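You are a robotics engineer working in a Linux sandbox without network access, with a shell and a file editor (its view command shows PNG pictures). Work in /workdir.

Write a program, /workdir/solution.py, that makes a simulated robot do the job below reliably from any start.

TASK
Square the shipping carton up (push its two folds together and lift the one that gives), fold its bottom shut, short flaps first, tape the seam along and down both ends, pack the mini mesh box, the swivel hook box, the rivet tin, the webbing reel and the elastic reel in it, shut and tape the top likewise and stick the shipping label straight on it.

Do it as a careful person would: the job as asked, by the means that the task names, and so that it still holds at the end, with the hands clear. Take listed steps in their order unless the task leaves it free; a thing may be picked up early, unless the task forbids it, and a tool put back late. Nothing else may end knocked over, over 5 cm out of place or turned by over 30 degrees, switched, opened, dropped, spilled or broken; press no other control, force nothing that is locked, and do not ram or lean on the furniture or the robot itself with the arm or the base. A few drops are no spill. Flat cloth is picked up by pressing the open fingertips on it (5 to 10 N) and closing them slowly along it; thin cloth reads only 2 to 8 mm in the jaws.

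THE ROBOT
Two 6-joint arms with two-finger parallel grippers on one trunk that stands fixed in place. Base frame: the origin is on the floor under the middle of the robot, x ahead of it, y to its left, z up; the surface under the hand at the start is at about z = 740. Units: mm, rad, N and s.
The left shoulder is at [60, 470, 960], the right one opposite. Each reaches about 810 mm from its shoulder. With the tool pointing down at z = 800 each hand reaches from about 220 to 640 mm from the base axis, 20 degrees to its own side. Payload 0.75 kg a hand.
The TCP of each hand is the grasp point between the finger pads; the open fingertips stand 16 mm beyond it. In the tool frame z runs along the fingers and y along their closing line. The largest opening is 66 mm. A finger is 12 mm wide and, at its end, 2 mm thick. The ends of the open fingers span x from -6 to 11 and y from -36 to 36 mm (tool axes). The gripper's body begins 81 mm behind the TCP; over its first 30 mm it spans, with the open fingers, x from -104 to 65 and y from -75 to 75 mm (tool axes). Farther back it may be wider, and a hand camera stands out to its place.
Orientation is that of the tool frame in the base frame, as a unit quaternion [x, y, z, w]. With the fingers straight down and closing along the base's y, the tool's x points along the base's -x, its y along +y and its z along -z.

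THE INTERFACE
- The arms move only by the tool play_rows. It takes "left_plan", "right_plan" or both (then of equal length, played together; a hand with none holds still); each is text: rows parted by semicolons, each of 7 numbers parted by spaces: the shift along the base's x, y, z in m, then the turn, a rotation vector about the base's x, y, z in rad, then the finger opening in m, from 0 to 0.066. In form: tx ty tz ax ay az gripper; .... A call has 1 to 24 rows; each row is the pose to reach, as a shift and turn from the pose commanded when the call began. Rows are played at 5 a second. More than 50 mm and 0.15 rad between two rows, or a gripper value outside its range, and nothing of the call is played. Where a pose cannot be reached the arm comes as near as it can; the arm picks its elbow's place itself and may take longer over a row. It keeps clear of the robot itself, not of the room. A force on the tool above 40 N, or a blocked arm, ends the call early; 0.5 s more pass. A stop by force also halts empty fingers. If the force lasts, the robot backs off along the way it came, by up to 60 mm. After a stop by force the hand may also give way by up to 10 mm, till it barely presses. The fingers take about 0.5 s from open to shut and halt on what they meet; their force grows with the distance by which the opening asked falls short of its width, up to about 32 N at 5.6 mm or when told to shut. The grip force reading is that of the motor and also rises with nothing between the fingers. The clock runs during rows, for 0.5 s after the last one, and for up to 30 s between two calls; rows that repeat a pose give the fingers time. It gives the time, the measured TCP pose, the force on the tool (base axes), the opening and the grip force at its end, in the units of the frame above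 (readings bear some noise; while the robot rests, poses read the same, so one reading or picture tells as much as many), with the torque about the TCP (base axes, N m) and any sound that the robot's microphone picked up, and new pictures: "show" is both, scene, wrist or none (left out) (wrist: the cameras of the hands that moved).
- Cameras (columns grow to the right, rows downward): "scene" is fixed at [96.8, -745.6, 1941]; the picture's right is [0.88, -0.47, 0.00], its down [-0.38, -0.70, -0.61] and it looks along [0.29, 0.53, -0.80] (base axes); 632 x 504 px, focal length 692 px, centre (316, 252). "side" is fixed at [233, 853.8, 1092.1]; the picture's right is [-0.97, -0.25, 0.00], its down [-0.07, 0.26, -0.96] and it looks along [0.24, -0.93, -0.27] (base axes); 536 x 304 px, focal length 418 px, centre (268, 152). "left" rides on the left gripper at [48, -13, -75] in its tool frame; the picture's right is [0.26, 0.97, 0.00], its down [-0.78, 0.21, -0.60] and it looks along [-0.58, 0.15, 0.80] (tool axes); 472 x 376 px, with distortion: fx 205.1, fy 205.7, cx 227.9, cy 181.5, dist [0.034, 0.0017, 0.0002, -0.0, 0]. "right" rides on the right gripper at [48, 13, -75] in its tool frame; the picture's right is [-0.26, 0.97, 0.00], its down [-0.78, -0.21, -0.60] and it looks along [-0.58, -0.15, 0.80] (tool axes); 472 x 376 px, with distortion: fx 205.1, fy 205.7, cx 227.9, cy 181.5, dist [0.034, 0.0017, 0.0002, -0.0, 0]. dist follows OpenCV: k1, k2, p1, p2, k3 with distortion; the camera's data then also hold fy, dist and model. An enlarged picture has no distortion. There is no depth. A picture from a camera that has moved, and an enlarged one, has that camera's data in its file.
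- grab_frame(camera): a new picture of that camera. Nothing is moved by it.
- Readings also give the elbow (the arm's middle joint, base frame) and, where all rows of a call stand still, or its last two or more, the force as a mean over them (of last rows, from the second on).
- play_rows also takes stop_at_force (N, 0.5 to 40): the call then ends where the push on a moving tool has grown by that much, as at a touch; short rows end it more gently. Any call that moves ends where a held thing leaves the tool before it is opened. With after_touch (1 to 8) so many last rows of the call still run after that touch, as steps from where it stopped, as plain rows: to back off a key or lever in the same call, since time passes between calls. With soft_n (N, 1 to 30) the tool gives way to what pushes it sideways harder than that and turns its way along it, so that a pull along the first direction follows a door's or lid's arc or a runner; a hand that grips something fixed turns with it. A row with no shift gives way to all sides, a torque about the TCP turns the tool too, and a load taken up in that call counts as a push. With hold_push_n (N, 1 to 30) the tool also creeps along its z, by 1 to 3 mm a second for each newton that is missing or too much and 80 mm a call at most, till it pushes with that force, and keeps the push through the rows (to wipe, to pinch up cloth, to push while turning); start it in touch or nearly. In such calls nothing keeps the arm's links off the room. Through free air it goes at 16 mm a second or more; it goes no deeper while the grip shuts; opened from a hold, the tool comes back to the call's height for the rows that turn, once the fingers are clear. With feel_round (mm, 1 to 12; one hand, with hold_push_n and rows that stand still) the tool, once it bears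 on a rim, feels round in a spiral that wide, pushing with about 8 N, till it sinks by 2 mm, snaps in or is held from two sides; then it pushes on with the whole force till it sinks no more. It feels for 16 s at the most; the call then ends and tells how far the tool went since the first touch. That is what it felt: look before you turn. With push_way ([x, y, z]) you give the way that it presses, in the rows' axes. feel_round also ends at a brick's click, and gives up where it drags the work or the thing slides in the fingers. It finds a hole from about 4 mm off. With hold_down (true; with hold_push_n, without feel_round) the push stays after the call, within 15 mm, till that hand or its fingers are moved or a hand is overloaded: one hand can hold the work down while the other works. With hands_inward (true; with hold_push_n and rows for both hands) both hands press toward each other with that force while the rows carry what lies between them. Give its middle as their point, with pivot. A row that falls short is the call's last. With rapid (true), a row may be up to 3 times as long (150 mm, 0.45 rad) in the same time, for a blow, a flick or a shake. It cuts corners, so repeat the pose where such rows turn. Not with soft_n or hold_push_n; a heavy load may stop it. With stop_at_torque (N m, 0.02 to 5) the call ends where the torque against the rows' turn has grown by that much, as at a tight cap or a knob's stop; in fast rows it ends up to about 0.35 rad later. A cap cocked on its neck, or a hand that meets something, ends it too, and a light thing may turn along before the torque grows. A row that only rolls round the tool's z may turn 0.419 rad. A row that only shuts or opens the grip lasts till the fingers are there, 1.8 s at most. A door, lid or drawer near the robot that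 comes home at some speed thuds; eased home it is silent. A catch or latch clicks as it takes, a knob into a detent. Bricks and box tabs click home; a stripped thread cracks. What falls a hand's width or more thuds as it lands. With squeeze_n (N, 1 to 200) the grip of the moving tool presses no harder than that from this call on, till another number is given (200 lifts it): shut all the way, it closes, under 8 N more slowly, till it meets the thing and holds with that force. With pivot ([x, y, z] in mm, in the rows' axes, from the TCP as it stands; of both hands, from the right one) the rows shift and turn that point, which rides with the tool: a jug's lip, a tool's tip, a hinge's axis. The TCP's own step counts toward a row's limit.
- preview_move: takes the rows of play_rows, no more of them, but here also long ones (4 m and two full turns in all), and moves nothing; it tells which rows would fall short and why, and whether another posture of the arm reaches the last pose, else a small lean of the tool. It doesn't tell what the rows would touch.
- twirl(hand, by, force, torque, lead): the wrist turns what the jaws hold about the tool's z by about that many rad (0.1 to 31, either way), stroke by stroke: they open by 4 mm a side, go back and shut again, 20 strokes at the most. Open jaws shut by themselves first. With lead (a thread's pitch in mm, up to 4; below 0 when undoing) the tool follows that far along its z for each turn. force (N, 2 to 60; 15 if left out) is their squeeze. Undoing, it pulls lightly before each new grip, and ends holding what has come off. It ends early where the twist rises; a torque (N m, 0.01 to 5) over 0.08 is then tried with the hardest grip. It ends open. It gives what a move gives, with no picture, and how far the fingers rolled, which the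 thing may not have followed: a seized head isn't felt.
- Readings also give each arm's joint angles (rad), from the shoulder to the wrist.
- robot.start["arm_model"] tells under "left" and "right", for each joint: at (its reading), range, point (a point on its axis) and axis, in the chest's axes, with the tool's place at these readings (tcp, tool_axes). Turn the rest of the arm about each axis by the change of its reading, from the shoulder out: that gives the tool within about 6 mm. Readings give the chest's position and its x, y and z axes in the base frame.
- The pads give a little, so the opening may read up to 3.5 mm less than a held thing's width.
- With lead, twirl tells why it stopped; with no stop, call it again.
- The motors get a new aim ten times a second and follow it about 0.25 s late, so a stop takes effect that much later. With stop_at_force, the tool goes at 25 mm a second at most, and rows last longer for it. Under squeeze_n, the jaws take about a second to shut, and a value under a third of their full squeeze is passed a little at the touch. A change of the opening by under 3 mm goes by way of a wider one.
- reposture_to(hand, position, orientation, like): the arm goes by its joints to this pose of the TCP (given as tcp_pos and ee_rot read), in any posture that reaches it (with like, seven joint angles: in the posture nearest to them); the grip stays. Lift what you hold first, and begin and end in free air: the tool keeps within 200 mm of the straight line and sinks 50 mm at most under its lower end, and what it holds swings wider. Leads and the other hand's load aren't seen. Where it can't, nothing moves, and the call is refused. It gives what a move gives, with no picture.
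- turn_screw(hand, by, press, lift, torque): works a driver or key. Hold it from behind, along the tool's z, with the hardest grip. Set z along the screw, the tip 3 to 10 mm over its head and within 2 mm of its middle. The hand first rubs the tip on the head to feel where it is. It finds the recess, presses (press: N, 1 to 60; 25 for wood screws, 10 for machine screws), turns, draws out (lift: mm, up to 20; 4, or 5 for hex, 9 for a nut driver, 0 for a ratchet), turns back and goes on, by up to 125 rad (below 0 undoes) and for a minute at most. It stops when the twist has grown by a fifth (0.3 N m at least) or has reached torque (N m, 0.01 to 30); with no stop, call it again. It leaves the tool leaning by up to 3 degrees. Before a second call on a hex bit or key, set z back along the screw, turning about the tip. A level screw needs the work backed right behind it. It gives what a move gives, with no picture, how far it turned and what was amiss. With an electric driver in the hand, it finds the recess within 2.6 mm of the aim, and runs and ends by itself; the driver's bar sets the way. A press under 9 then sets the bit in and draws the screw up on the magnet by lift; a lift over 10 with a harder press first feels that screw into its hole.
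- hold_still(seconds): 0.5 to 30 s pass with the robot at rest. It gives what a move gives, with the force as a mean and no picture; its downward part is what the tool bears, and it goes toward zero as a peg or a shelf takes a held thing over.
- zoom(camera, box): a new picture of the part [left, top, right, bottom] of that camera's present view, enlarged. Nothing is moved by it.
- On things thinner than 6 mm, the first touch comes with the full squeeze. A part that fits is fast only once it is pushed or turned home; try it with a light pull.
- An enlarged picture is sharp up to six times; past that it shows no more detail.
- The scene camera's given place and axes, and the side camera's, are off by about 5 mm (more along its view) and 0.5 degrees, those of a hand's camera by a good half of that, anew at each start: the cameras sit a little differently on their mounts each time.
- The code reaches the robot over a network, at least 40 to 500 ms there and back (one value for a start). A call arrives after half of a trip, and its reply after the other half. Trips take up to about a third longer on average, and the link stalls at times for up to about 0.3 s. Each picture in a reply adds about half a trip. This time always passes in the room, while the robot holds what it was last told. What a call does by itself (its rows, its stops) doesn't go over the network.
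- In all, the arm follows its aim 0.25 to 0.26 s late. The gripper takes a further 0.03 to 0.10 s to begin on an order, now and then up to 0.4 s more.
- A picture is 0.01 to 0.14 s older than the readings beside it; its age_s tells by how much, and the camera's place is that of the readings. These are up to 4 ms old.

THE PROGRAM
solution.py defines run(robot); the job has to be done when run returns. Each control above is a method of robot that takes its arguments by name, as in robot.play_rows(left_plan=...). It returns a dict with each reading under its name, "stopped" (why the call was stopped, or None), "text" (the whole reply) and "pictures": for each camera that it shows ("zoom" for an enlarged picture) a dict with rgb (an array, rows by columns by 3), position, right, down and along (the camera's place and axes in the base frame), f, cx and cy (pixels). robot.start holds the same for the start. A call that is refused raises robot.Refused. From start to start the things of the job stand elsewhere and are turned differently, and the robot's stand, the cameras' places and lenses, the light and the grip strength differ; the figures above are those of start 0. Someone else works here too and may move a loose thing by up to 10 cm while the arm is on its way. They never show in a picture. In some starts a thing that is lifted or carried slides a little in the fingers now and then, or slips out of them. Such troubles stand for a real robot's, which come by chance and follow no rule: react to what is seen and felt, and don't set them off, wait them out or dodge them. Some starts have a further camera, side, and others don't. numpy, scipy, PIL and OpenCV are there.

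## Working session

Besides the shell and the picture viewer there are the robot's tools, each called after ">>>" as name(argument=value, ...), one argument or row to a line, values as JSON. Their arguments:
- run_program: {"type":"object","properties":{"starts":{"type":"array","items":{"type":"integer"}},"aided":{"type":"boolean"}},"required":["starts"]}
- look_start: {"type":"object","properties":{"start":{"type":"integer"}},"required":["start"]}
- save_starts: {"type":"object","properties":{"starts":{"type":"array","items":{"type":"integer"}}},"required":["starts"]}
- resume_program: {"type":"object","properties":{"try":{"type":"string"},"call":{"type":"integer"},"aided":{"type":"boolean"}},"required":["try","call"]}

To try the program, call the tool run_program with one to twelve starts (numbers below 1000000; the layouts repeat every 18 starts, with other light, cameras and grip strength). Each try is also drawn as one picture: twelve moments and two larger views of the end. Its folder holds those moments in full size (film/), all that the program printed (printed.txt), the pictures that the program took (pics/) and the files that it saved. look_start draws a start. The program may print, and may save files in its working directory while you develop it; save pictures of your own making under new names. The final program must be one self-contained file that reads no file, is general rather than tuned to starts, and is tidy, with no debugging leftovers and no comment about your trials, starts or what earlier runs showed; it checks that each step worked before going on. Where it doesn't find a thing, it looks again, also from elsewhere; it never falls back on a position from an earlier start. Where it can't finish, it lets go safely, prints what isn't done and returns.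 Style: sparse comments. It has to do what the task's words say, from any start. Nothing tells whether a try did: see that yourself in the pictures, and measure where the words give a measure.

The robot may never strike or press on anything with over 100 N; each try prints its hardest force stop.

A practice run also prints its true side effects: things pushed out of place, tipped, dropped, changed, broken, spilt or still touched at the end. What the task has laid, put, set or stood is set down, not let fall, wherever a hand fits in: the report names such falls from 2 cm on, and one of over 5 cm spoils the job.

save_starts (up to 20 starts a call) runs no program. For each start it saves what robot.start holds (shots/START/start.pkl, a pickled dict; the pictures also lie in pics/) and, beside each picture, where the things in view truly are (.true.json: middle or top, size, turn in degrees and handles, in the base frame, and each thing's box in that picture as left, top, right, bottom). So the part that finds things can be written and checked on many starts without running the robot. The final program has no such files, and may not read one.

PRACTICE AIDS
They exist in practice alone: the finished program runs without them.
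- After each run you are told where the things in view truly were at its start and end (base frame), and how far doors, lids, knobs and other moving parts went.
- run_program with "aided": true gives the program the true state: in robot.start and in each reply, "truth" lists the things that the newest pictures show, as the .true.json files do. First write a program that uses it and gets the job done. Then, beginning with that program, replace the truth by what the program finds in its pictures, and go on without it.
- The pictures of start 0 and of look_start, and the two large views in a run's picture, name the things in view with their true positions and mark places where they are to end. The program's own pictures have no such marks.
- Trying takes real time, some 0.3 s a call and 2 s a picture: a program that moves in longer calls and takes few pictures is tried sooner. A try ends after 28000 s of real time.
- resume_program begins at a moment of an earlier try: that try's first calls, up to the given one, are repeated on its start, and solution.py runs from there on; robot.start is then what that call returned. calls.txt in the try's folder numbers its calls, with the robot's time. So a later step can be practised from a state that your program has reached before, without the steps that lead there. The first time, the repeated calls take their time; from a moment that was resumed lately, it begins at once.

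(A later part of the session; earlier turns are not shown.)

```bash
cd /workdir; cat src/a_geom.py src/b_motion.py
```

```text
"""Squares a flat carton, tapes its bottom, packs it, tapes its top and labels it."""
import contextlib
import itertools

import cv2
import numpy as np
from scipy.optimize import least_squares
from scipy.spatial import cKDTree
from scipy.spatial.transform import Rotation

TABLE = 740.
X, Y, Z = np.eye(3)
TIP = np.array([3., 0, 16])
rad, deg = np.radians, np.degrees
norm, inv = np.linalg.norm, np.linalg.inv


class Failed(Exception):
    pass


class Slipped(Failed):
    pass


# ---------------------------------------------------------------- geometry

def unit(v):
    return np.asarray(v, float) / norm(v)


def rot(v):
    return Rotation.from_rotvec(v).as_matrix()


def rotvec(R):
    return Rotation.from_matrix(R[:3, :3]).as_rotvec()


def Rx(a):
    c, s = np.cos(a), np.sin(a)
    return np.array([[1, 0, 0], [0, c, -s], [0, s, c]])


def Ry(a):
    c, s = np.cos(a), np.sin(a)
    return np.array([[c, 0, s], [0, 1, 0], [-s, 0, c]])


def Rz(a):
    c, s = np.cos(a), np.sin(a)
    return np.array([[c, -s, 0], [s, c, 0], [0, 0, 1]])


def wrap(a, period=2 * np.pi):
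    return (a + period / 2) % period - period / 2


def pose(p=(0, 0, 0), R=np.eye(3)):
    T = np.eye(4)
    T[:3, :3], T[:3, 3] = R, p
    return T


def flat(x, y, yaw, z=TABLE):
    return pose([x, y, z], Rz(yaw))


def heading(T):
    return np.arctan2(T[1, 0], T[0, 0])


def apply(T, P):
    return np.asarray(P, float) @ T[:3, :3].T + T[:3, 3]


def frame(z, y):
    z = unit(z)
    x = unit(np.cross(y, z))
    return np.column_stack([x, np.cross(z, x), z])


def lean(tilt, azimuth):
    """The downward direction, tilted toward an azimuth (degrees)."""
    return Rz(rad(azimuth)) @ Ry(-rad(tilt)) @ -Z


def camera_pose(picture):
    return pose(picture['position'], np.column_stack([picture[k] for k in ('right', 'down', 'along')]))


def tips(p, R):
    """Tool pose with the point between the fingertips at p."""
    return pose(np.asarray(p, float) - R @ TIP, R)


def touch(p, normal, along, closing):
    """Tool pose whose shut fingertips touch a surface at p."""
    R, normal = frame(along, closing), unit(normal)
    return tips(p + normal * (np.abs(normal @ R) @ [5, 2, 0]), R)


def shift(T, d):
    return pose(T[:3, 3] + d, T[:3, :3])


def up(T, z):
    return shift(T, Z * z)


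def back(T, d):
    return shift(T, -d * T[:3, 2])


def apart(A, B):
    return norm(B[:3, 3] - A[:3, 3]), norm(rotvec(B[:3, :3] @ A[:3, :3].T))


def close(A, B, distance, angle):
    return np.all(np.array(apart(A, B)) < [distance, angle])


def blend(A, B, t):
    return pose(A[:3, 3] + t * (B[:3, 3] - A[:3, 3]), rot(t * rotvec(B[:3, :3] @ A[:3, :3].T)) @ A[:3, :3])


def lattice(low, high, gap=30):
    axes = [np.linspace(a, b, 2 + int((b - a) / gap)) for a, b in zip(low, high)]
    return np.stack(np.meshgrid(*axes), -1).reshape(-1, 3)


# ---------------------------------------------------------------- kinematics

SIDE, OTHER = {'left': 1, 'right': -1}, {'left': 'right', 'right': 'left'}
LIMITS = np.array([[-3.05, 3.05], [-1.815, 1.22], [0.035, 3.107], [-3.05, 3.05], [-1.83, 2.2], [-3.05, 3.05]])
UPPER, FORE, HAND, CRANK = 305.9, 300., 200., 0.1974


def shoulder(h):
    return np.array([60, 470 * SIDE[h], 960.])


def links(h, q):
    """Elbow, wrist and tool pose at the joint angles q."""
    s = -SIDE[h]
    A = Rz(s * q[0])
    elbow = shoulder(h) + A @ Ry(q[1] + CRANK)[:, 2] * UPPER
    B = A @ Ry(q[1] + q[2])
    wrist = elbow + B[:, 2] * FORE
    R = B @ Rz(s * q[3]) @ Ry(q[4]) @ Rz(s * q[5])
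    return elbow, wrist, pose(wrist + R[:, 2] * HAND, R)


def fk(h, q):
    return links(h, q)[2]


def ik(h, T, near=(0, 0, 0, 0, 1, 0)):
    s = -SIDE[h]
    d = T[:3, 3] - T[:3, 2] * HAND - shoulder(h)
    n = norm(d)
    if not 60 < n < UPPER + FORE - 1:
        return None
    turn, lean = np.arctan2(d[1], d[0]), np.arctan2(np.hypot(d[0], d[1]), d[2])
    a = lean - np.arccos((UPPER ** 2 + n * n - FORE ** 2) / (2 * UPPER * n))
    f = lean + np.arccos((FORE ** 2 + n * n - UPPER ** 2) / (2 * FORE * n))
    M = (Rz(turn) @ Ry(f)).T @ T[:3, :3]
    both = [np.array([s * turn, a - CRANK, f - a + CRANK, s * np.arctan2(k * M[1, 2], k * M[0, 2]),
                      k * np.arccos(np.clip(M[2, 2], -1, 1)), s * np.arctan2(k * M[2, 1], -k * M[2, 0])]) for k in (1, -1)]
    return min(both, key=lambda q: np.abs(q - near)[3:5].sum())


def stretch(h, T):
    return norm(back(T, HAND)[:3, 3] - shoulder(h))


def drawn_in(h, T, reach=590):
    """The pose, brought a little nearer where the arm would be all but straight."""
    arm = back(T, HAND)[:3, 3] - shoulder(h)
    return shift(T, -unit(arm) * np.clip(norm(arm) - reach, 0, 30))


def ease(h, q):
    """How far a posture is from the joint limits, full stretch and a straight wrist (rad)."""
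    if q is None:
        return -1.
    return min((q - LIMITS[:, 0]).min(), (LIMITS[:, 1] - q).min(), q[2] - CRANK - .2, abs(q[4]) - .15)


def trace(h, q, poses):
    """The last posture and the least ease on the straight way through these poses."""
    worst, last = 9., fk(h, q)
    for T in poses:
        d, a = apart(last, T)
        n = int(max(d / 30, a / .12)) + 1
        for i in range(n):
            nxt = ik(h, blend(last, T, (i + 1) / n), q)
            if nxt is None or np.abs(nxt - q).max() > 1:
                return q, -1.
            q, worst = nxt, min(worst, ease(h, nxt))
        last = T
    return q, worst


def postures(h, poses):
    """Both wrist postures to begin this path in, each with the least ease along the path."""
    q = ik(h, poses[0])
    if q is None:
        return []
    return [(p, trace(h, p, poses)[1]) for p in (q, np.r_[q[:3], wrap(q[3] + np.pi), -q[4], wrap(q[5] + np.pi)])]


def comfort(h, poses):
    return max([e for q, e in postures(h, poses)], default=-1.)


def easiest(h, paths):
    """The first of these paths that the arm follows with ease, or else the least awkward one."""
    return max(paths, key=lambda path: min(comfort(h, path), .25) - max(0, max(stretch(h, T) for T in path) - 565) / 100)


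def jacobian(h, q):
    """Shift (mm) and turn of the TCP for each joint's turn."""
    T = fk(h, q)
    moved = [fk(h, q + 1e-5 * e) for e in np.eye(6)]
    return np.array([np.r_[M[:3, 3] - T[:3, 3], rotvec(M @ inv(T))] for M in moved]).T / 1e-5


# ---------------------------------------------------------------- motion

FINGER = np.array([(x, y, 16 - d) for d, *xs, t in ((0, -2, 8, 3), (25, -10, 14, 12), (50, -19, 21, 22), (70, -26, 27, 26))
                   for x in xs for y in (d / 14, t)], float)
PALM_PARTS = [lattice([-20, -76, -97], [20, 76, -71]), lattice([-35, -25, -200], [35, 25, -110]),
              lattice([-110, -26, -139], [-60, 26, -99]), lattice([46, -23, -87], [66, 23, -67])]
PALM = np.vstack(PALM_PARTS)
ROOM = dict(table=(pose([600, 0, 0]), [900, 1500, TABLE]), platform=(pose([-330, 0, 0]), [500, 900, 833]),
            leaflet=(pose([900, 0, 0]), [230, 300, 860]), leaflet_top=(pose([950, 0, 0]), [220, 300, 1020]))


def clearance(P, box):
    T, half = box
    return (np.abs((P - T[:3, 3]) @ T[:3, :3]) - half).max(1).min()


def friction(h, q):
    """How far each joint trails its command (rad)."""
    reach = norm((links(h, q)[1] - shoulder(h))[:2])
    return np.array([2.2, 1 + .029 * reach, 7, 3.5, 3.2, 2.4]) / 1000


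def gravity(h, q):
    """How far each joint's load by the arm's weight is from a usual one (N m)."""
    elbow, wrist, T = links(h, q)
    out, hand = Rz(-SIDE[h] * q[0]) @ X, apply(T, [-12, 0, -110])
    swing = np.cross(hand - wrist, -9 * Z)
    fore = (9 * hand + 3.5 * wrist - 12.5 * elbow) @ out
    pitch = T[:3, :3] @ Rz(SIDE[h] * q[5]) @ Y
    return np.array([0, fore + 21 * (elbow - shoulder(h)) @ out - 7000, fore - 3500,
                     -SIDE[h] * swing @ unit(wrist - elbow), swing @ pitch, 0]) / 1000


def give(h, q, force, at):
    """How far each joint yields while this point of the tool frame exerts the force (rad)."""
    if not np.any(force):
        return np.zeros(6)
    wrench = np.r_[force, np.cross(fk(h, q)[:3, :3] @ at, force)]
    return jacobian(h, q).T @ wrench / np.array([70, 250, 220, 55, 60, 10]) / 1000


def raised(h, q, z):
    """The posture with the tool this much higher, and drawn in where it would not reach."""
    T = up(fk(h, q), z)
    arm = back(T, HAND)[:3, 3] - shoulder(h)
    p = ik(h, shift(T, -unit(arm * [1, 1, 0]) * 1.2 * max(norm(arm) - 565, 0)), q)
    return p if ease(h, p) > 0 and np.abs(p - q).max() < 1.2 else None


def joined(stops):
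    """Postures in small steps through these; the wrist passes its straight position with the forearm unrolled."""
    way = [stops[0]]
    for q in stops[1:]:
        p, legs = way[-1], [q]
        if p[4] * q[4] < 0:
            legs = [p + t * (q - p) for t in (.4, .6)] + legs
            for leg, side in zip(legs, (p, q)):
                leg[3:] = 0, .35 * np.sign(side[4]), np.clip(leg[3] + leg[5], -3, 3)
            legs[1][5] = legs[0][5]
        for leg in legs:
            d = leg - way[-1]
            way += list(np.linspace(way[-1], leg, 2 + int(max(np.abs(d).max() / .13, np.abs(d[:3]).max() / .06)))[1:])
    return np.array(way)


class Arms:
    """Moves the hands by absolute poses and makes up for the joints' friction."""

    def __init__(self, robot):
        self.robot, self.last = robot, robot.start
        self.mount = {h: inv(fk(h, self.reading(h))) @ camera_pose(robot.start['pictures'][h]) for h in SIDE}
        self.grip = {h: min(66., self.width(h)) for h in SIDE}
        self.load, self.held, self.cmd, self.goal, self.drag, self.force = {}, {}, {}, {}, {}, {}
        self.holding = {}
        self.obstacles = dict(ROOM)
        for h in SIDE:
            self.carry(h)
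        self.rest()

    def carry(self, h, weight=0., middle=(0, 0, 0), nose=(0, 0, 16), shape=np.zeros((0, 3))):
        """Notes what the hand holds: its weight, its middle, the point that it presses with and its shape (tool frame)."""
        self.load[h], self.held[h] = (weight, middle, nose), shape

    def watch(self, h, name):
        """From now till the fingers are opened, moves raise Slipped where the thing leaves them."""
        self.holding[h] = name, self.width(h)

    def check_grips(self):
        stop = self.last['stopped'] or ''
        for h, (name, width) in list(self.holding.items()):
            if self.grip[h]:
                del self.holding[h]
            elif self.width(h) < width / 2 - 1 or 'held thing' in stop and h + ' hand' in stop:
                del self.holding[h]
                self.carry(h)
                self.rest([h])
                raise Slipped('the %s has slipped out of the hand' % name)

    def sag(self, h, q, force=0):
        weight, middle, nose = self.load[h]
        return give(h, q, weight * Z, middle) + give(h, q, force, nose)

    def rest(self, hands=SIDE):
        for h in hands:
            self.cmd[h], self.goal[h] = fk(h, self.reading(h)), self.tcp(h)
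            self.drag[h], self.force[h] = np.zeros(6), np.zeros(3)

    def error(self, h, q):
        """How far the joints truly stand from their readings."""
        return np.zeros(6)

    def reading(self, h):
        return np.delete(self.last[h + '_joint angles'], 2)

    def q(self, h):
        return self.reading(h) + self.error(h, self.reading(h))

    def tcp(self, h):
        return fk(h, self.q(h))

    def width(self, h):
        return self.last[h + '_grip_width']

    def play(self, rows, grips, piece=24, **options):
        fine, last, pace = [], self.cmd, 3 if options.get('rapid') else 1
        for row in rows:
            n = 1 + int(max(max(d / 48, a / .145) for d, a in (apart(last[h], T) for h, T in row.items())) / pace)
            fine += [{h: blend(last[h], T, (i + 1) / n) for h, T in row.items()} for i in range(n)]
            last = row
        for part in np.array_split(fine, (len(fine) - 1) // piece + 1):
            plans = {h + '_plan': ';'.join(' '.join('%.5f' % v for v in np.r_[
                (row[h][:3, 3] - self.cmd[h][:3, 3]) / 1000, rotvec(row[h] @ inv(self.cmd[h])), grips[h] / 1000])
                for row in part) for h in grips}
            self.last = self.robot.play_rows(**plans, **options)
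            self.grip.update(grips)
            self.cmd = {**self.cmd, **part[-1]}
            if self.last['stopped']:
                self.rest()
            self.check_grips()
            if self.last['stopped']:
                return False
        return True

    def move(self, left=None, right=None, gl=None, gr=None, fl=None, fr=None, step=40., turn=.13, hold=0, press=(),
             **options):
        """Goes through the poses given for each hand, with opening gl, gr and exerting the force fl, fr.
        The hands named in press are meant to end short of their poses."""
        paths, grips, forces = {}, {}, {}
        for h, T, g, f in (('left', left, gl, fl), ('right', right, gr, fr)):
            if T is not None or g is not None or f is not None:
                paths[h] = T if isinstance(T, list) else [self.goal[h] if T is None else T]
                grips[h] = self.grip[h] if g is None else g
                forces[h] = f if isinstance(f, list) else [self.force[h] if f is None else f * np.ones(3)]
        before = {h: self.reading(h) for h in paths}
        last = {h: (self.goal[h], self.force[h]) for h in paths}
        q = {h: ik(h, self.goal[h], before[h]) for h in paths}
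        q = {h: before[h] if q[h] is None else q[h] for h in paths}
        drag, rows = dict(self.drag), []
        for k in range(max(map(len, [*paths.values(), *forces.values()]))):
            nxt = {h: (paths[h][min(k, len(paths[h]) - 1)], forces[h][min(k, len(forces[h]) - 1)]) for h in paths}
            n = 1 + int(max(max(*np.divide(apart(last[h][0], nxt[h][0]), [step, turn]), norm(nxt[h][1] - last[h][1]) / 3)
                            for h in paths) - 1e-3)
            for t in np.arange(1, n + 1) / n:
                row = {}
                for h in paths:
                    new = ik(h, drawn_in(h, blend(last[h][0], nxt[h][0], t)), q[h])
                    if new is None or np.abs(new - q[h]).max() > 2 or np.abs(new - np.clip(new, *LIMITS.T)).max() > .05:
                        raise Failed('the %s hand cannot reach %s' % (h, nxt[h][0][:3, 3].round()))
                    drag[h] = np.clip(drag[h] + (new - q[h]) / .002, -1, 1)
                    load = self.sag(h, new, last[h][1] + t * (nxt[h][1] - last[h][1]))
                    q[h], row[h] = new, fk(h, new - self.error(h, new) + drag[h] * friction(h, new) + load)
                rows.append(row)
            last = nxt
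        if not self.play(rows + rows[-1:] * hold, grips, **options):
            return False
        self.drag = drag
        for h in paths:
            self.goal[h], self.force[h] = last[h]
            if h not in press and ('hold_push_n' in options or not self.force[h].any()):
                self.anchor(h, before[h])
        return True

    def go(self, h, path=None, grip=None, force=None, **options):
        return self.move(**{h: path, 'g' + h[0]: grip, 'f' + h[0]: force}, **options)

    def anchor(self, h, before):
        """Takes the commanded pose anew from the readings, as relative moves drift."""
        q = self.reading(h)
        band, sag, aim = friction(h, q), self.sag(h, q, self.force[h]), ik(h, self.cmd[h], q)
        drag = self.drag[h] if aim is None else np.clip((aim - sag - q) / band, -1, 1)
        slid = (np.abs(self.drag[h]) == 1) & (np.abs(q - before) > .004)
        self.drag[h] = np.where(slid, self.drag[h], drag)
        self.cmd[h], self.goal[h] = fk(h, q + self.drag[h] * band + sag), self.tcp(h)

    def settle(self, left=None, right=None, tol=1.8, tries=3, **options):
        for _ in range(tries):
            off = {h: T for h, T in (('left', left), ('right', right))
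                   if T is not None and not close(T, self.tcp(h), tol, .02)}
            if not off or not self.move(**off, **options):
                break

    def body(self, h, q):
        """Points on the hand, what it holds and the forearm."""
        elbow, wrist, T = links(h, q)
        fingers = np.vstack([(FINGER + Y * self.grip[h] / 2) * [1, s, 1] for s in (1, -1)])
        arm = np.linspace(elbow, wrist, 8)[:, None] + 28 * np.vstack([np.eye(3), -np.eye(3)])
        return np.vstack([apply(T, np.vstack([PALM, fingers, self.held[h]])), *arm])

    def room(self, h, q, other):
        P = self.body(h, q)
        return min(other.query(P, distance_upper_bound=60)[0].min() - 12, *(clearance(P, box) for box in self.obstacles.values()))

    def route(self, h, ends):
        """The shortest way to one of these postures that keeps clear of everything."""
        q0, other = self.q(h), cKDTree(self.body(OTHER[h], self.q(OTHER[h])))
        ways = []
        for q1 in ends:
            lifts = [[[]] + [[p] for p in (raised(h, q, z) for z in (50, 110, 190)) if p is not None] for q in (q0, q1)]
            vias = [[]] + [[np.r_[arm, (q0[3:] + q1[3:]) / 2]] for arm in ([.2, 0, 1.5], [.7, 0, 1.4], [.2, -.5, 2.1])]
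            ways += [joined([q0, *a, *via, *b, q1]) for a in lifts[0] for b in lifts[1] for via in vias]
        best, most = None, -np.inf
        for way in sorted(ways, key=lambda w: np.abs(np.diff(w, axis=0) * [3, 3, 3, 1, 1, .5]).sum()):
            rooms = [min(self.room(h, q, other), 25) for q in way[[0, -1]]]
            least = 0.
            for i in np.argsort(np.arange(len(way)) % 4, kind='stable'):
                need = min(25, rooms[0] + 6 * max(i - 1, 0), rooms[1] + 6 * max(len(way) - 2 - i, 0))
                least = min(least, self.room(h, way[i], other) - need)
                if least <= most:
                    break
            if least > most:
                best, most = way, least
            if most > -3:
                break
        if most < -20:
            raise Failed('the %s hand finds no free way' % h)
        return best

    def swing(self, h, T, then=(), grip=None):
        """Goes through free air to a pose, in a posture from which the poses in then can be followed."""
        if grip is not None and grip != self.grip[h]:
            self.go(h, grip=grip)
        options = postures(h, [T, *then])
        best = max([e for q, e in options], default=-1)
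        if best < 0:
            raise Failed('the %s hand cannot reach %s' % (h, T[:3, 3].round()))
        for _ in range(3):
            way = self.route(h, [q for q, e in options if e >= min(best, .1)])
            if self.follow(h, way[1:]):
                return
        raise Failed('the %s hand is held up on its way' % h)

    def follow(self, h, way):
        """Goes through these postures; where the wrist is almost straight, by its joints."""
        for straight, part in itertools.groupby(way, lambda q: abs(q[4]) < .36):
            part = list(part)
            if not straight:
                self.move(**{h: [fk(h, q) for q in part]}, step=48, turn=.14)
            elif not all(self.reposture(h, q) for q in part[::-8][::-1]):
                self.move(**{h: [fk(h, q) for q in part[::-3][::-1]]}, step=140, turn=.42, rapid=True)
            if self.last['stopped'] or np.abs(self.q(h) - part[-1]).max() > .3:
                self.rest([h])
                return False
        return True

    def reposture(self, h, q):
        q = q - self.error(h, q)
        try:
            self.last = self.robot.reposture_to(hand=h, position=fk(h, q)[:3, 3].tolist(), like=np.insert(q, 2, 0).tolist(),
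                                                orientation=Rotation.from_matrix(fk(h, q)[:3, :3]).as_quat().tolist())
        except self.robot.Refused:
            return False
        self.rest([h])
        return True

    def viewpoint(self, h, target, azimuth, elevation, distance, twist=0):
        """A free pose from which the hand's camera looks at the target about as asked (degrees)."""
        aim = self.mount[h][:3, :3] @ unit([0, -.3, 1])
        level = inv(frame(aim, Y))
        radial = deg(np.arctan2(*(target - shoulder(h))[1::-1]))
        other = cKDTree(self.body(OTHER[h], self.q(OTHER[h])))
        changes = itertools.product((0, .25, .5, .75, 1), (0, -10, 10, -20, 20, -30), (1, 1.15, .87, 1.3), (1, .5, 0))
        for k, e, d, t in sorted(changes, key=lambda c: 60 * c[0] + abs(c[1]) + 80 * abs(c[2] - 1) + 30 * (1 - c[3])):
            a = azimuth + k * wrap(radial - azimuth, 360)
            ray = lean(90 - elevation - e, a)
            R = rot(ray * rad(twist * t)) @ frame(ray, Rz(rad(a)) @ Y) @ level
            T = pose(target - ray * distance * d - R @ self.mount[h][:3, 3], R)
            for q, room in postures(h, [T]):
                if room > .15 and abs(q[3]) < 2 and stretch(h, T) < 570 and self.room(h, q, other) > 25:
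                    return T
        raise Failed('the %s hand finds no place to look from' % h)
```

```bash
cd /workdir; cat src/c_shapes.py src/d_sight.py src/e_find.py
```

```text
# ---------------------------------------------------------------- what the things look like

COLOURS = dict(white=((.1, 9), (-.1, .12), (-.1, .15)), blue=((-9, 9), (-9, -.1), (-9, -.2)),
               orange=((-9, 9), (.25, 9), (.05, 9)), dark=((-9, -.5), (-.2, .15), (-.2, .15)),
               grey=((-1, .2), (-.15, .06), (-.15, .06)), card=((-.5, .5), (.18, .35), (.23, .4)),
               steel=((-1, 9), (-.15, .1), (-.15, .12)))
FAINT = 99


def cut(a, b, n):
    p = a + np.arange(n + 1)[:, None] / n * (b - a)
    return np.stack([p[:-1], p[1:]], 1)


def line(*points, gap=15):
    """The way through these points, cut into short edges."""
    return np.vstack([cut(a, b, 1 + int(norm(b - a) / gap)) for a, b in itertools.pairwise(np.array(points, float))])


def oblong(length, width, z, gap=15, trim=2):
    x, y = length / 2, width / 2
    return np.vstack([line([trim - x, s * y, z], [x - trim, s * y, z], gap=gap) for s in (1, -1)] +
                     [line([s * x, trim - y, z], [s * x, y - trim, z], gap=gap) for s in (1, -1)])


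def circle(r, z, x=0, y=0, n=16, arc=(0, 360)):
    a = rad(np.linspace(*arc, n + 1))
    return line(*np.c_[x + r * 1.013 * np.cos(a), y + r * 1.013 * np.sin(a), z + 0 * a], gap=99)


class Shape:
    """Edges, panels that hide them, spots of a known colour, and how far the edges may be off (mm)."""

    def __init__(self, edges, spots={}, panels=(), slack=.6):
        self.edges, self.panels = np.vstack(edges), panels
        self.slack = np.concatenate([s + np.zeros(len(e)) for e, s in zip(edges, slack if isinstance(slack, list) else
                                                                          itertools.repeat(slack))])
        self.spots = {colour: np.reshape(P, (-1, 3)) for colour, P in spots.items()}

    def moved(self, T):
        return Shape([apply(T, self.edges)], {colour: apply(T, P) for colour, P in self.spots.items()},
                     [(apply(T, p), T[:3, :3] @ a, T[:3, :3] @ b) for p, a, b in self.panels], self.slack)


def steady(shape):
    return lambda: shape


def merged(shapes):
    spots = {}
    for shape in shapes:
        for colour, P in shape.spots.items():
            spots.setdefault(colour, []).extend(P)
    return Shape([shape.edges for shape in shapes], spots, slack=[shape.slack for shape in shapes])


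def carton(shear, left, near, right, far, below):
    """The carton on end, from the middle between its upper short creases. The flaps' angles count inward."""
    side = np.array([np.sin(shear), np.cos(shear), 0])
    corners = [a * 120 * X + b * 85 * side for a, b in ((-1, 1), (-1, -1), (1, -1), (1, 1), (-1, 1))]
    edges, slack, panels = [], [], []
    for i, upper in enumerate((left, near, right, far)):
        along = unit(corners[i + 1] - corners[i])
        out, half = np.cross(along, Z), 46 + 4 * (i % 2)
        a, b = corners[i] + 2 * out - 46 * Z, corners[i + 1] + 2 * out - 46 * Z
        panels.append((a - half * Z, b - a, 2 * half * Z))
        edges.append(cut(a + out - 3 * along - 44 * Z, a + out - 3 * along + 44 * Z, 4))
        slack.append(2)
        for s, angle in ((1, upper), (-1, below)):
            p, q = a + s * half * Z + 2 * along, b + s * half * Z - 2 * along
            flap = 85 * (s * np.cos(angle) * Z - np.sin(angle) * out)
            panels.append((p, q - p, flap))
            edges += [cut(p + flap, q + flap, 8), cut(p, p + flap, 3), cut(q, q + flap, 3), cut(p, q, 8)]
            covered = s > 0 and i % 2 == 0 and min(near, far) > 1.2
            slack += [FAINT if covered else 2] * 3 + [2 if abs(angle) > .4 else FAINT]
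    return Shape(edges, panels=panels, slack=slack)


def tube(angle):
    """The carton lying on a long wall, from that wall's middle."""
    return carton(np.pi / 2 - angle, 0, 0, 0, 0, 0).moved(
        pose([85 * np.cos(angle), -46, 4 + 85 * np.sin(angle)], Rx(np.pi / 2)))


def flat_carton():
    edges = [line([-121, -128, 7], [-121, 128, 7], gap=25), line([291, -130, 12], [291, 130, 12], gap=25)]
    for s in (1, -1):
        edges += [line([-115, s * 132, 8], [42, s * 132, 14], gap=25), line([55, s * 136, 14], [285, s * 136, 14], gap=25)]
        edges += [line([u, s * 52, 14], [u, s * 128, 14], gap=20) for u in (46, 50.5)]
    return Shape(edges, dict(card=lattice([-105, -120, 12], [275, 120, 12], 100)[::2]), slack=1.5)


def gun_front():
    """The tape gun as it shows from ahead, from the place where it is held."""
    edges = [line([x, y, -z], [x, y, z], gap=6) for x, y, z in ((12.3, -2, 21), (-152, 29, 21), (-170, 36, 12))]
    for z in (24.5, -24.5):
        edges += [circle(53.8, z, -106.8, 58.5, 9, (200, 350)), line([-11, -6, z], [-40, 48, z]), line([-11, -9, z], [9, -9, z])]
    middle = np.vstack([circle(53.8, 0, -106.8, 58.5, 4, (222, 330))[:, 0], [[-20, 11, 0], [2, -12, 0], [7, -10, 0]]])
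    return Shape(edges, dict(orange=np.vstack([middle + 17 * Z, middle - 17 * Z]), blue=[[-176, 24, 8], [-176, 24, -8]]),
                 slack=[1, 3, 3, .6, .6, .6, 1.5, 1.5, 1.5]).moved(inv(HANDLE))


def gun_from(top):
    """The tape gun with this side on top, from its roller."""
    def roll(r, z, n, arc=(0, 360)):
        return circle(r, z, -106.8, 58.5, n, arc)

    if top[2]:
        z = top[2]
        edges = [line([-285, y, 16 * z], [-175, y, 16 * z], gap=25) for y in (24, 43)]
        blue = [[-107, 82, 25 * z]] + [[x, 33, 17 * z] for x in (-200, -240, -280)]
        if z > 0:
            return Shape([roll(53.8, 25, 20), roll(37, 25, 16), circle(12.3, 25, n=8), *edges], slack=[.6, .6, 1, 3, 3],
                         spots=dict(blue=blue + [[-107, 35, 25]], orange=roll(46, 25, 8)[:, 0], dark=[0, 0, 25]))
        plate = [(x, y, -29) for x, y in ((12, 2), (-67, 73), (-174, 73), (-174, 18), (-65, 8), (5, -10))]
        return Shape([line(*plate), roll(53.8, -25, 8, (25, 155)), roll(37, -25, 4, (35, 145)), *edges], slack=[2, 2, 2, 3, 3],
                     spots=dict(blue=blue, orange=roll(46, -25, 4, (35, 170))[:, 0], steel=[[-150, 45, -29], [-60, 35, -29]]))
    middle, y = deg(np.arctan2(top[1], top[0])), 33.5 + 11 * np.sign(top[1])
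    edges = [e for z in (1, -1) for e in (roll(53.8, 25 * z, 8, (middle - 70, middle + 70)),
                                          line([-290, y, 15 * z], [-180, y, 15 * z], gap=20))]
    return Shape(edges + [line([12, 0, -22], [12, 0, 22])], slack=2, spots=dict(
        blue=[[x, y, 0] for x in (-195, -225, -255, -285)], orange=roll(53.8, 0, 5, (middle - 50, middle + 75))[:, 0]))


HANDLE = pose([-205, 35, 0])
# the gun's pose in each way that it can lie, from the point on the table under its roll
LIES = {name: pose(height * Z, R) @ pose([106.8, -58.5, 0]) for name, height, R in (
    ('hub up', 29, np.eye(3)), ('plate up', 29, Rx(np.pi)),
    ('roll down', 54, Ry(rad(-20.7)) @ Rx(-np.pi / 2)), ('roll up', 57.6, Ry(rad(-6.7)) @ Rx(np.pi / 2)))}
KIT = {'mini mesh box': (0, 90), 'swivel hook box': (-45, 5), 'rivet tin': (57, 5), 'webbing reel': (-50, -82),
       'elastic reel': (50, -82)}
SHAPES = {
    'flat carton': steady(flat_carton()), 'tube': tube, 'carton': carton, 'held gun': steady(gun_front()),
    'mini mesh box': steady(Shape([oblong(150, 52, 36)], dict(blue=oblong(140, 44, 36, 40).mean(1)))),
    'swivel hook box': steady(Shape([oblong(75, 48, 26)], dict(white=oblong(63, 38, 26, 25).mean(1)))),
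    'rivet tin': steady(Shape([circle(26, 24)], dict(orange=circle(16, 24, n=6)[:, 0]))),
    'webbing reel': steady(Shape([circle(28, 30)], dict(white=circle(21, 30, n=8)[:, 0]))),
    'elastic reel': steady(Shape([circle(26, 42)], dict(white=circle(19, 42, n=8)[:, 0]))),
    'tray': steady(Shape([oblong(220, 270, 12, 30, 15)], dict(grey=oblong(200, 250, 4, 80).mean(1)), slack=2)),
    'fingers': steady(Shape([line(*np.multiply(ends, [1, s, 1]), gap=6) for s in (1, -1) for ends in (
        ([-.4, 33.2, 16], [7.4, 33.2, 16]), ([-2, 33.3, 14], [-11.3, 35.6, -16]), ([8.9, 36.4, 14], [15.5, 47.3, -16]))], slack=.1)),
    'label': steady(Shape([oblong(114, 76, 0)], dict(white=oblong(106, 68, 0, 30).mean(1)), slack=1)),
    'gun': steady(gun_from(Z)),
    **{lie: steady(gun_from(G[2, :3].round(3)).moved(G)) for lie, G in LIES.items()},
}
SHAPES['kit'] = steady(merged([SHAPES['tray']()] + [SHAPES[n]().moved(pose([*p, 4])) for n, p in KIT.items()]))
SHAPES['held label'] = steady(SHAPES['label']().moved(pose(43 * X)))
SWEEPS = {'held label': [(5, rad(np.arange(-30, 31, 1.5))), (1, np.arange(-16, 17, 1.5)), (0, np.arange(-16, 17, 1.5)),
                         (5, rad(np.arange(-30, 31)))],
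          'tube': [(6, rad(np.arange(30, 130, 2)))],
          'held gun': [(4, rad(np.arange(-20, 20, .5))), (0, np.arange(-20, 23, 2)), (2, np.arange(-8, 9)),
                       (4, rad(np.arange(-20, 20, .5)))]}


# ---------------------------------------------------------------- sight

def sample(image, uv):
    points = uv.reshape(-1, 2).astype(np.float32)
    padded = np.pad(points, ((0, 512 - len(points) % 512), (0, 0))).reshape(-1, 512, 2)
    return cv2.remap(image, padded, None, cv2.INTER_LINEAR).reshape(-1, *image.shape[2:])[:len(points)].reshape(
        *uv.shape[:-1], *image.shape[2:])


def blur(image, sigma):
    return cv2.GaussianBlur(image, (0, 0), sigma)


def nudge(v):
    return pose(v[:3], rot(v[3:6]))


class View:
    """A picture with its edges and colours, and the part of it that the arms leave free."""

    def __init__(self, camera, picture, q=None):
        self.camera, self.q, self.pose, self.rgb = camera, q, camera_pose(picture), picture['rgb']
        self.f = np.array([picture['f'], picture.get('fy', picture['f'])])
        self.centre = np.array([picture['cx'], picture['cy']]) - .5
        self.bend = picture.get('dist', [0, 0])[:2]
        self.free = np.ones(self.rgb.shape[:2], np.uint8)
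        mixed = blur(self.rgb.astype(np.float32), .7) @ np.float32([[.3, 1, 0], [.5, -1, 1], [.2, 0, -1]])
        light = np.percentile(mixed[..., 0], 75)
        self.tones = np.dstack([np.log((mixed[..., 0] + 4) / light), mixed[..., 1:] / (mixed[..., :1] + 10)])
        scale = np.float32([1, 2, 2]) / (blur(mixed[..., 0], 12)[..., None] + .5 * light)
        self.gx, self.gy = [cv2.Sobel(mixed, -1, *d, scale=1 / 8) * scale for d in ((1, 0), (0, 1))]
        self.maps = {}

    def project(self, C, P):
        d = (P - C[:3, 3]) @ C[:3, :3]
        x = d[..., :2] / np.maximum(d[..., 2:], 1)
        r = np.minimum((x * x).sum(-1, keepdims=True), 4)
        return np.clip(x * (1 + r * (self.bend[0] + r * self.bend[1])) * self.f + self.centre, -5e3, 5e3)

    def cover(self, C, P, pad):
        P = P[(P - C[:3, 3]) @ C[:3, 2] > 5]
        if len(P):
            hull = cv2.convexHull(self.project(C, P).astype(np.int32))
            width = 2 * pad * self.f[0] / max(np.median((P - C[:3, 3]) @ C[:3, 2]), 30)
            cv2.fillConvexPoly(self.free, hull, 0)
            cv2.polylines(self.free, [hull], True, 0, int(min(width, 200)) + 3)

    def look_up(self, maps, uv, layer=0):
        high = np.array(self.free.shape[::-1]) - 1
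        u, v = np.moveaxis(np.clip(uv + .5, 0, high).astype(np.int32), -1, 0)
        return maps[layer, v, u]

    def masked(self, image):
        return np.pad((image * self.free)[1:-1, 1:-1], 1)

    def edge_maps(self, reach):
        """For eight directions, how much each pixel speaks for an edge within this many pixels."""
        if not self.maps.get(0):
            across = [norm(self.gx * np.float32(np.cos(a)) + self.gy * np.float32(np.sin(a)), axis=2)
                      for a in np.arange(8) * np.pi / 8]
            pure = [np.maximum(across[i] - .8 * across[i - 4], 0) for i in range(8)]
            self.maps[0] = [s * s / (s * s + .03 ** 2) * self.free for s in pure]
        if reach not in self.maps:
            disc = cv2.getStructuringElement(cv2.MORPH_ELLIPSE, (2 * reach - 1,) * 2)
            near = [blur(cv2.dilate(s, disc), .4 + .4 * reach) for s in self.maps[0]]
            self.maps[reach] = np.array([self.masked(s - .2 - .5 * blur(s, 12)) for s in near])
        return self.maps[reach]

    def colour_map(self, colour):
        if colour not in self.maps:
            low, high = np.float32(COLOURS[colour]).T
            miss = np.maximum(np.maximum(low - self.tones, self.tones - high), 0) / np.float32([.15, .05, .05])
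            self.maps[colour] = self.masked(blur(np.exp(-.5 * (miss * miss).sum(2)), 1) - .5)[None]
        return self.maps[colour]

    def visible(self, C, shape):
        """Which of the shape's edges none of its own panels hides."""
        rays = shape.edges.mean(1) - C[:3, 3]
        clear = (rays @ C[:3, 2] > 30) & (shape.slack < FAINT)
        for corner, a, b in shape.panels:
            u, v, w = (rays @ inv(np.array([a, b, np.cross(a, b)]))).T
            u0, v0, w0 = (C[:3, 3] - corner) @ inv(np.array([a, b, np.cross(a, b)]))
            t = -w0 / np.where(w == 0, 1e-12, w)
            inside = np.maximum(np.abs(u0 + t * u - .5), np.abs(v0 + t * v - .5)) < .5
            clear &= ~(inside & (t > 0) & ((1 - t) * norm(rays, axis=1) > 8))
        return clear

    def measure(self, C, edges, reach):
        """For each edge, the nearest line in the picture within reach (pixels): its normal, a point and its strength."""
        ends = self.project(C, edges)
        along = ends[:, 1] - ends[:, 0]
        length = norm(along, axis=1) + 1e-6
        normal = along[:, ::-1] * [-1, 1] / length[:, None]
        offsets = np.arange(-reach - 2, reach + 2.01, .5)
        uv = (ends[:, 0, None, None] + np.linspace(.1, .9, 7)[:, None, None] * along[:, None, None]
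              + offsets[:, None] * normal[:, None, None])
        n = normal[:, None, None, None].astype(np.float32)
        profile = norm((sample(self.gx, uv) * n[..., 0] + sample(self.gy, uv) * n[..., 1]).mean(1), axis=2)
        peak = np.pad((profile[:, 1:-1] >= profile[:, 2:]) & (profile[:, 1:-1] >= profile[:, :-2]), ((0, 0), (1, 1)))
        worth = peak * profile / (profile + .08) * np.exp(-.5 * (offsets / reach) ** 2)
        best = worth.argmax(1)
        strength = (profile * peak)[np.arange(len(best)), best]
        mass = np.maximum(profile - .65 * strength[:, None], 0) * (np.abs(offsets - offsets[best, None]) < 1.6) + 1e-9
        points = ends.mean(1) + (mass @ offsets / mass.sum(1))[:, None] * normal
        free = self.look_up(self.masked(1)[None], ends).all(1) & (length > 1.5)
        return normal, points, strength, free


class Belief:
    """A Gaussian over named blocks of numbers."""

    def __init__(self):
        self.x, self.P, self.at = np.zeros(0), np.zeros((0, 0)), {}

    def __getitem__(self, name):
        return self.x[self.at[name]]

    def put(self, name, mean, spread):
        if name not in self.at:
            self.at[name] = len(self.x) + np.arange(len(spread))
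            self.x, self.P = np.pad(self.x, (0, len(spread))), np.pad(self.P, (0, len(spread)))
        i = self.at[name]
        self.x[i], self.P[i], self.P[:, i] = mean, 0, 0
        self.P[i, i] = np.square(spread) + 1e-8


class Eyes(Arms):
    """Finds things by their edges, and with them the errors of the joints' readings and of the cameras' mounts."""

    def __init__(self, robot):
        self.belief, self.base = Belief(), {}
        self.fixed = [c for c in ('scene', 'side') if c in robot.start['pictures']]
        for h in SIDE:
            self.belief.put(h + ' joints', 0, rad([.7, .7, .8, 1.8, 1.8, 1.8, 0, .12, .15, .5, .5, 0]))
            self.belief.put(h, 0, [2, 2, 3.5, *rad([.2] * 3)])
        for camera in self.fixed:
            self.belief.put(camera, 0, [4, 4, 7, *rad([.4] * 3)])
        super().__init__(robot)

    def error(self, h, q):
        offset, softness = self.belief[h + ' joints'].reshape(2, 6)
        return offset + softness * gravity(h, q)

    def expect(self, name, T, spread, extra=()):
        """Begins a thing anew, about this pose; spread: its shifts, its turns and its further numbers."""
        self.base[name] = T
        self.belief.put(name, np.r_[np.zeros(6), extra], np.r_[spread[:3], rad(spread[3:])])

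    def place(self, name, v=None):
        return self.base[name] @ nudge(self.belief[name] if v is None else v)

    def shape(self, name, v=None):
        v = self.belief[name] if v is None else v
        return SHAPES[name](*v[6:]).moved(self.place(name, v))

    def eye(self, view, jitter=np.zeros(6)):
        C = view.pose @ nudge(self.belief[view.camera] + jitter)
        if view.q is None:
            return C
        return fk(view.camera, view.q + self.error(view.camera, view.q)) @ inv(fk(view.camera, view.q)) @ C

    def view(self, camera, picture=None):
        if picture is None:
            picture = self.robot.grab_frame(camera=camera)['pictures'][camera]
        view = View(camera, picture, self.reading(camera) if camera in SIDE else None)
        C = self.eye(view)
        for h in SIDE:
            elbow, wrist, T = links(h, self.q(h))
            for s in (1, -1):
                view.cover(C, apply(T, (FINGER + Y * self.width(h) / 2) * [1, s, 1]), 3 if h == camera else 8)
            if h != camera:
                for part in PALM_PARTS:
                    view.cover(C, apply(T, part), 10)
                for a, b in itertools.pairwise([shoulder(h) - 100 * Z, shoulder(h), elbow, wrist]):
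                    view.cover(C, np.linspace(a, b, 9), 50)
        return view

    def rate(self, name, views, v, moves, step):
        """How well the thing fits the views after each of these moves on the table (x, y, turn)."""
        shape, middle = self.shape(name, v), self.place(name, v)[:3, 3]
        turns = Rotation.from_rotvec(moves[:, 2:] * Z).as_matrix().astype(np.float32)
        total = np.zeros(len(moves))
        for view in views:
            C = self.eye(view)
            edges, count = shape.edges[view.visible(C, shape)][::1 + (step > 8)], len(shape.edges) / (1 + (step > 8))
            reach = int(np.clip(.6 * step * view.f[0] / norm(middle - C[:3, 3]) + .5, 1, 8))
            for i in np.array_split(np.arange(len(moves)), len(moves) // 4000 + 1):
                def seen(P):
                    return view.project(C, (P - middle) @ turns[i].transpose(0, 2, 1) + middle + moves[i, None] * [1, 1, 0])
                a, b = seen(edges[:, 0]), seen(edges[:, 1])
                layer = np.round(np.arctan2(b[..., 0] - a[..., 0], a[..., 1] - b[..., 1]) * 8 / np.pi).astype(int) % 8
                total[i] += view.look_up(view.edge_maps(reach), (a + b) / 2, layer).sum(1) / count
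                for colour, P in shape.spots.items():
                    total[i] += view.look_up(view.colour_map(colour), seen(P)).mean(1) / len(shape.spots)
        return total

    def search(self, name, views, span, turn, bias=lambda places: 0):
        """The thing's numbers where it fits best, within span (mm) and turn (degrees) of where it is expected."""
        v, place = self.belief[name], self.place(name)
        radius = norm(self.shape(name).edges[..., :2] - place[:2, 3], axis=2).mean()
        step = np.clip((span * span * max(rad(turn) * radius, 20)) ** (1 / 3) / 14, 3, 14)
        ranges = np.array([span, span, rad(turn)])
        cell = np.array([1, 1, 1 / radius]) * (ranges > 0)
        moves = np.array(list(itertools.product(*[np.linspace(-r, r, 1 + 2 * int(r / (step * c + 1e-9) + .7))
                                                  for r, c in zip(ranges, cell)])))
        while True:
            worth = self.rate(name, views, v, moves, step) + bias(place[:2, 3] + moves[:, :2])
            moves = moves[np.argsort(-worth)[:int(12 * step)]]
            if step < 2.5:
                break
            step /= 2
            moves = np.unique((moves[:, None] + lattice([-1] * 3, [1] * 3, 2) * cell * step).reshape(-1, 3).round(4), axis=0)
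        T = inv(self.base[name]) @ pose(place[:3, 3] + moves[0] * [1, 1, 0], Rz(moves[0, 2]) @ place[:3, :3])
        return np.r_[T[:3, 3], rotvec(T), v[6:]]

    def scan(self, name, views, v, index, values):
        """The thing's numbers with the value for one of them that fits best."""
        trials = [np.where(np.arange(len(v)) == index, value, v) for value in values]
        return max(trials, key=lambda w: self.rate(name, views, w, np.zeros((1, 3)), 4)[0]
                   - .02 * len(views) * min(abs(w - v)[index], .6) * (index > 6))

    def slopes(self, blocks, function):
        """The indices of these blocks' numbers and the function's slope along each."""
        index, x, now = np.concatenate([self.belief.at[b] for b in blocks]), self.belief.x, function()
        index, slopes = index[self.belief.P[index, index] > 2e-8], []
        for i in index:
            x[i] += 1e-5
            slopes.append((function() - now) / 1e-5)
            x[i] -= 1e-5
        return index, np.array(slopes).reshape(-1, *now.shape)

    def fit(self, names, views, starts={}, reaches=(5, 3.5, 2.5, 1.5, 1.5)):
        """Corrects the belief by the things' edges; gives for each thing the share of them that was found."""
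        belief = self.belief
        prior, firm = belief.x.copy(), inv(belief.P)
        for reach in reaches:
            shapes = {name: self.shape(name) for name in names}
            bends = {name: self.slopes([name], lambda: self.shape(name).edges.mean(1)) for name in names}
            rows = []
            for k, view in enumerate(views):
                C = self.eye(view, belief[k])
                index, sways = self.slopes([k, view.camera] + [view.camera + ' joints'] * (view.q is not None),
                                           lambda: self.eye(view, belief[k]) @ inv(C))
                for name, shape in shapes.items():
                    guess = self.shape(name, starts[view, name]) if (view, name) in starts else shape
                    normal, points, strength, use = view.measure(C, guess.edges, reach)
                    use &= view.visible(C, guess)
                    P = shape.edges.mean(1)
                    at = view.project(C, P)
                    slope = np.stack([((view.project(C, P + e) - at) * normal).sum(1) for e in np.eye(3)], 1)
                    J = np.zeros((len(P), len(prior)))
                    J[:, index] = -np.einsum('kij,nj,ni->nk', sways[:, :3], np.c_[P, np.ones(len(P))], slope)
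                    J[:, bends[name][0]] = np.einsum('kni,ni->nk', bends[name][1], slope)
                    noise = np.hypot(.5, shape.slack * norm(slope, axis=1))
                    table = np.c_[((points - at) * normal).sum(1), noise, strength, np.full(len(P), names.index(name)), J]
                    rows.append(table[use])
            rows, starts = np.vstack(rows), {}
            (miss, noise, strength, owner), J = rows[:, :4].T, rows[:, 4:]
            trust = weight = strength ** 2 / (strength ** 2 + .025 ** 2) / (2 * noise) ** 2
            for _ in range(5):
                H = firm + J.T @ (J * weight[:, None])
                change = np.linalg.solve(H, J.T @ (weight * miss) + firm @ (prior - belief.x))
                left = np.abs(miss - J @ change)
                weight = trust / (1 + (left / np.maximum(noise, reach / 3)) ** 2)
            belief.x += change
        belief.P = inv(H)
        good = (left < 1.5 * noise) & (strength > .015)
        return {name: good[owner == i].sum() / ((owner == i).sum() + 2) for i, name in enumerate(names)}

    def attempt(self, names, views, least=.5, **options):
        """A fit that counts only where enough of the edges were found."""
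        self.loosen(views)
        before = self.belief.x.copy(), self.belief.P.copy()
        shares = self.fit(names, views, **options)
        change = self.belief.x - before[0]
        if np.median(list(shares.values())) >= least and change @ np.linalg.solve(before[1], change) < 70:
            return shares
        self.belief.x, self.belief.P = before

    def loosen(self, views):
        for k, view in enumerate(views):
            self.belief.put(k, 0, np.array([.7, .7, .7, *rad([.15] * 3)]) * (view.q is not None))

    def sight_fingers(self, h, picture):
        """Takes the camera's seat on the hand from where the open fingers show."""
        view = View(h, picture)
        view.pose = self.mount[h]
        self.expect('fingers', np.eye(4), [0] * 6)
        return self.attempt(['fingers'], [view], .78, starts={(view, 'fingers'): self.search('fingers', [view], 9, 0)},
                            reaches=(8, 6, 4, 3, 2, 1.5, 1.5))

    def locate(self, name, views, span, turn, least=.5):
        """Searches the thing in each view by itself and fits it."""
        return self.attempt([name], views, least, starts={(v, name): self.search(name, [v], span, turn) for v in views})


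# ---------------------------------------------------------------- finding things

LOOSE = [30, 30, 0, 0, 0, 10]
LOOKS = [(0, 70, 400, 0), (-55, 55, 350, 30), (55, 55, 350, -30), (0, 50, 450, 0)]


class Finder(Eyes):
    """Chooses where to look from, and keeps the things found as obstacles."""

    def look(self, h, target, *how):
        T = self.viewpoint(h, target, *how)
        self.swing(h, T)
        self.go(h, T, 66, hold=1)
        return self.view(h)

    def park(self, h):
        self.swing(h, pose([350, 340 * SIDE[h], 1010], frame(-Z, Y)))

    def middle(self, name):
        return self.shape(name).edges.mean((0, 1))

    def mind(self, name):
        T = self.place(name)
        P = apply(inv(T), self.shape(name).edges.reshape(-1, 3))
        low, high = np.r_[P.min(0)[:2], TABLE - T[2, 3]], P.max(0)
        self.obstacles[name] = T @ pose((low + high) / 2), (high - low) / 2 + (23 if name == 'label' else 3)

    def find(self, name, views, span=130, turn=45, spread=LOOSE, least=.5, bias=lambda places: 0, sweeps=()):
        """Takes the thing's place anew from these views, within span (mm) and turn (degrees) of the last."""
        T, extra = self.place(name), self.belief[name][6:]
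        spread = [*spread, *[8] * len(extra)]
        self.expect(name, T, spread, extra)
        v = self.search(name, views, span, turn, bias) if span else self.belief[name]
        for index, values in SWEEPS.get(name, sweeps):
            v = self.scan(name, views, v, index, values)
        self.expect(name, self.place(name, v), spread, v[6:])
        if self.attempt([name], views, least):
            if span:
                self.mind(name)
            return True
        self.expect(name, T, spread, extra)
        return False

    def seek(self, name, h, looks=LOOKS, **options):
        """Finds the thing, looking from one place after another."""
        for how in looks:
            if self.find(name, [self.look(h, self.middle(name), *how)], **options):
                return
        raise Failed('the %s is not to be seen' % name)

    def discover(self, name, h, guess, span, turn, closeups):
        """Finds a thing for the first time, and trusts it once other views agree."""
        for how in [(-10 * SIDE[h], 70, 440, 0), *LOOKS[1:]]:
            self.expect(name, guess, LOOSE)
            if self.find(name, [self.look(h, guess[:3, 3], *how)], span, turn):
                agreed = [self.locate(name, [self.look(hand, self.middle(name), *near)], 40, 8) for hand, near in closeups]
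                if 2 * sum(map(bool, agreed)) >= len(agreed):
                    return self.mind(name)
        raise Failed('the %s is not to be seen' % name)

    def likeliest(self, names, views, p, span):
        """Which of these things fits best on the table within span of p, and how well; each is left where it fits best."""
        worth = {}
        for name in names:
            self.expect(name, flat(*p[:2], 0), LOOSE)
            self.expect(name, self.place(name, self.search(name, views, span, 180)), LOOSE)
            worth[name] = self.rate(name, views, self.belief[name], np.zeros((1, 3)), 4)[0] / len(views)
        return max(worth.items(), key=lambda item: item[1])

    def approach(self, name, paths, **options):
        """Brings the open hands to the first poses of paths(the thing's pose), and makes sure that it is still there."""
        narrow = {}
        for _ in range(4):
            before, ways = self.place(name), paths(self.place(name))
            for h, way in ways.items():
                self.swing(h, way[0], way[1:])
            self.move(**{h: way[0] for h, way in ways.items()}, **{'g' + h[0]: 66 for h in ways}, hold=1)
            found = self.find(name, [self.view(h) for h in ways], **{**options, **narrow})
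            if (found or narrow) and close(before, self.place(name), 15, .15):
                return paths(self.place(name))
            if not found or name not in KIT:
                self.seek(name, next(iter(ways)), **options)
            narrow = dict(span=12, turn=5) if close(before, self.place(name), 15, .15) else {}
        raise Failed('the %s does not stay in its place' % name)

    def feel(self, poses, depth=6):
        """Lowers the hands onto what lies at these poses; gives how much higher it is."""
        self.move(**{h: up(T, 12) for h, T in poses.items()}, step=15)
        self.settle(**{h: up(T, 12) for h, T in poses.items()})
        self.move(**{h: up(T, -depth) for h, T in poses.items()}, step=6, press=poses)
        return {h: (self.tcp(h) - T)[2, 3] for h, T in poses.items()}
```

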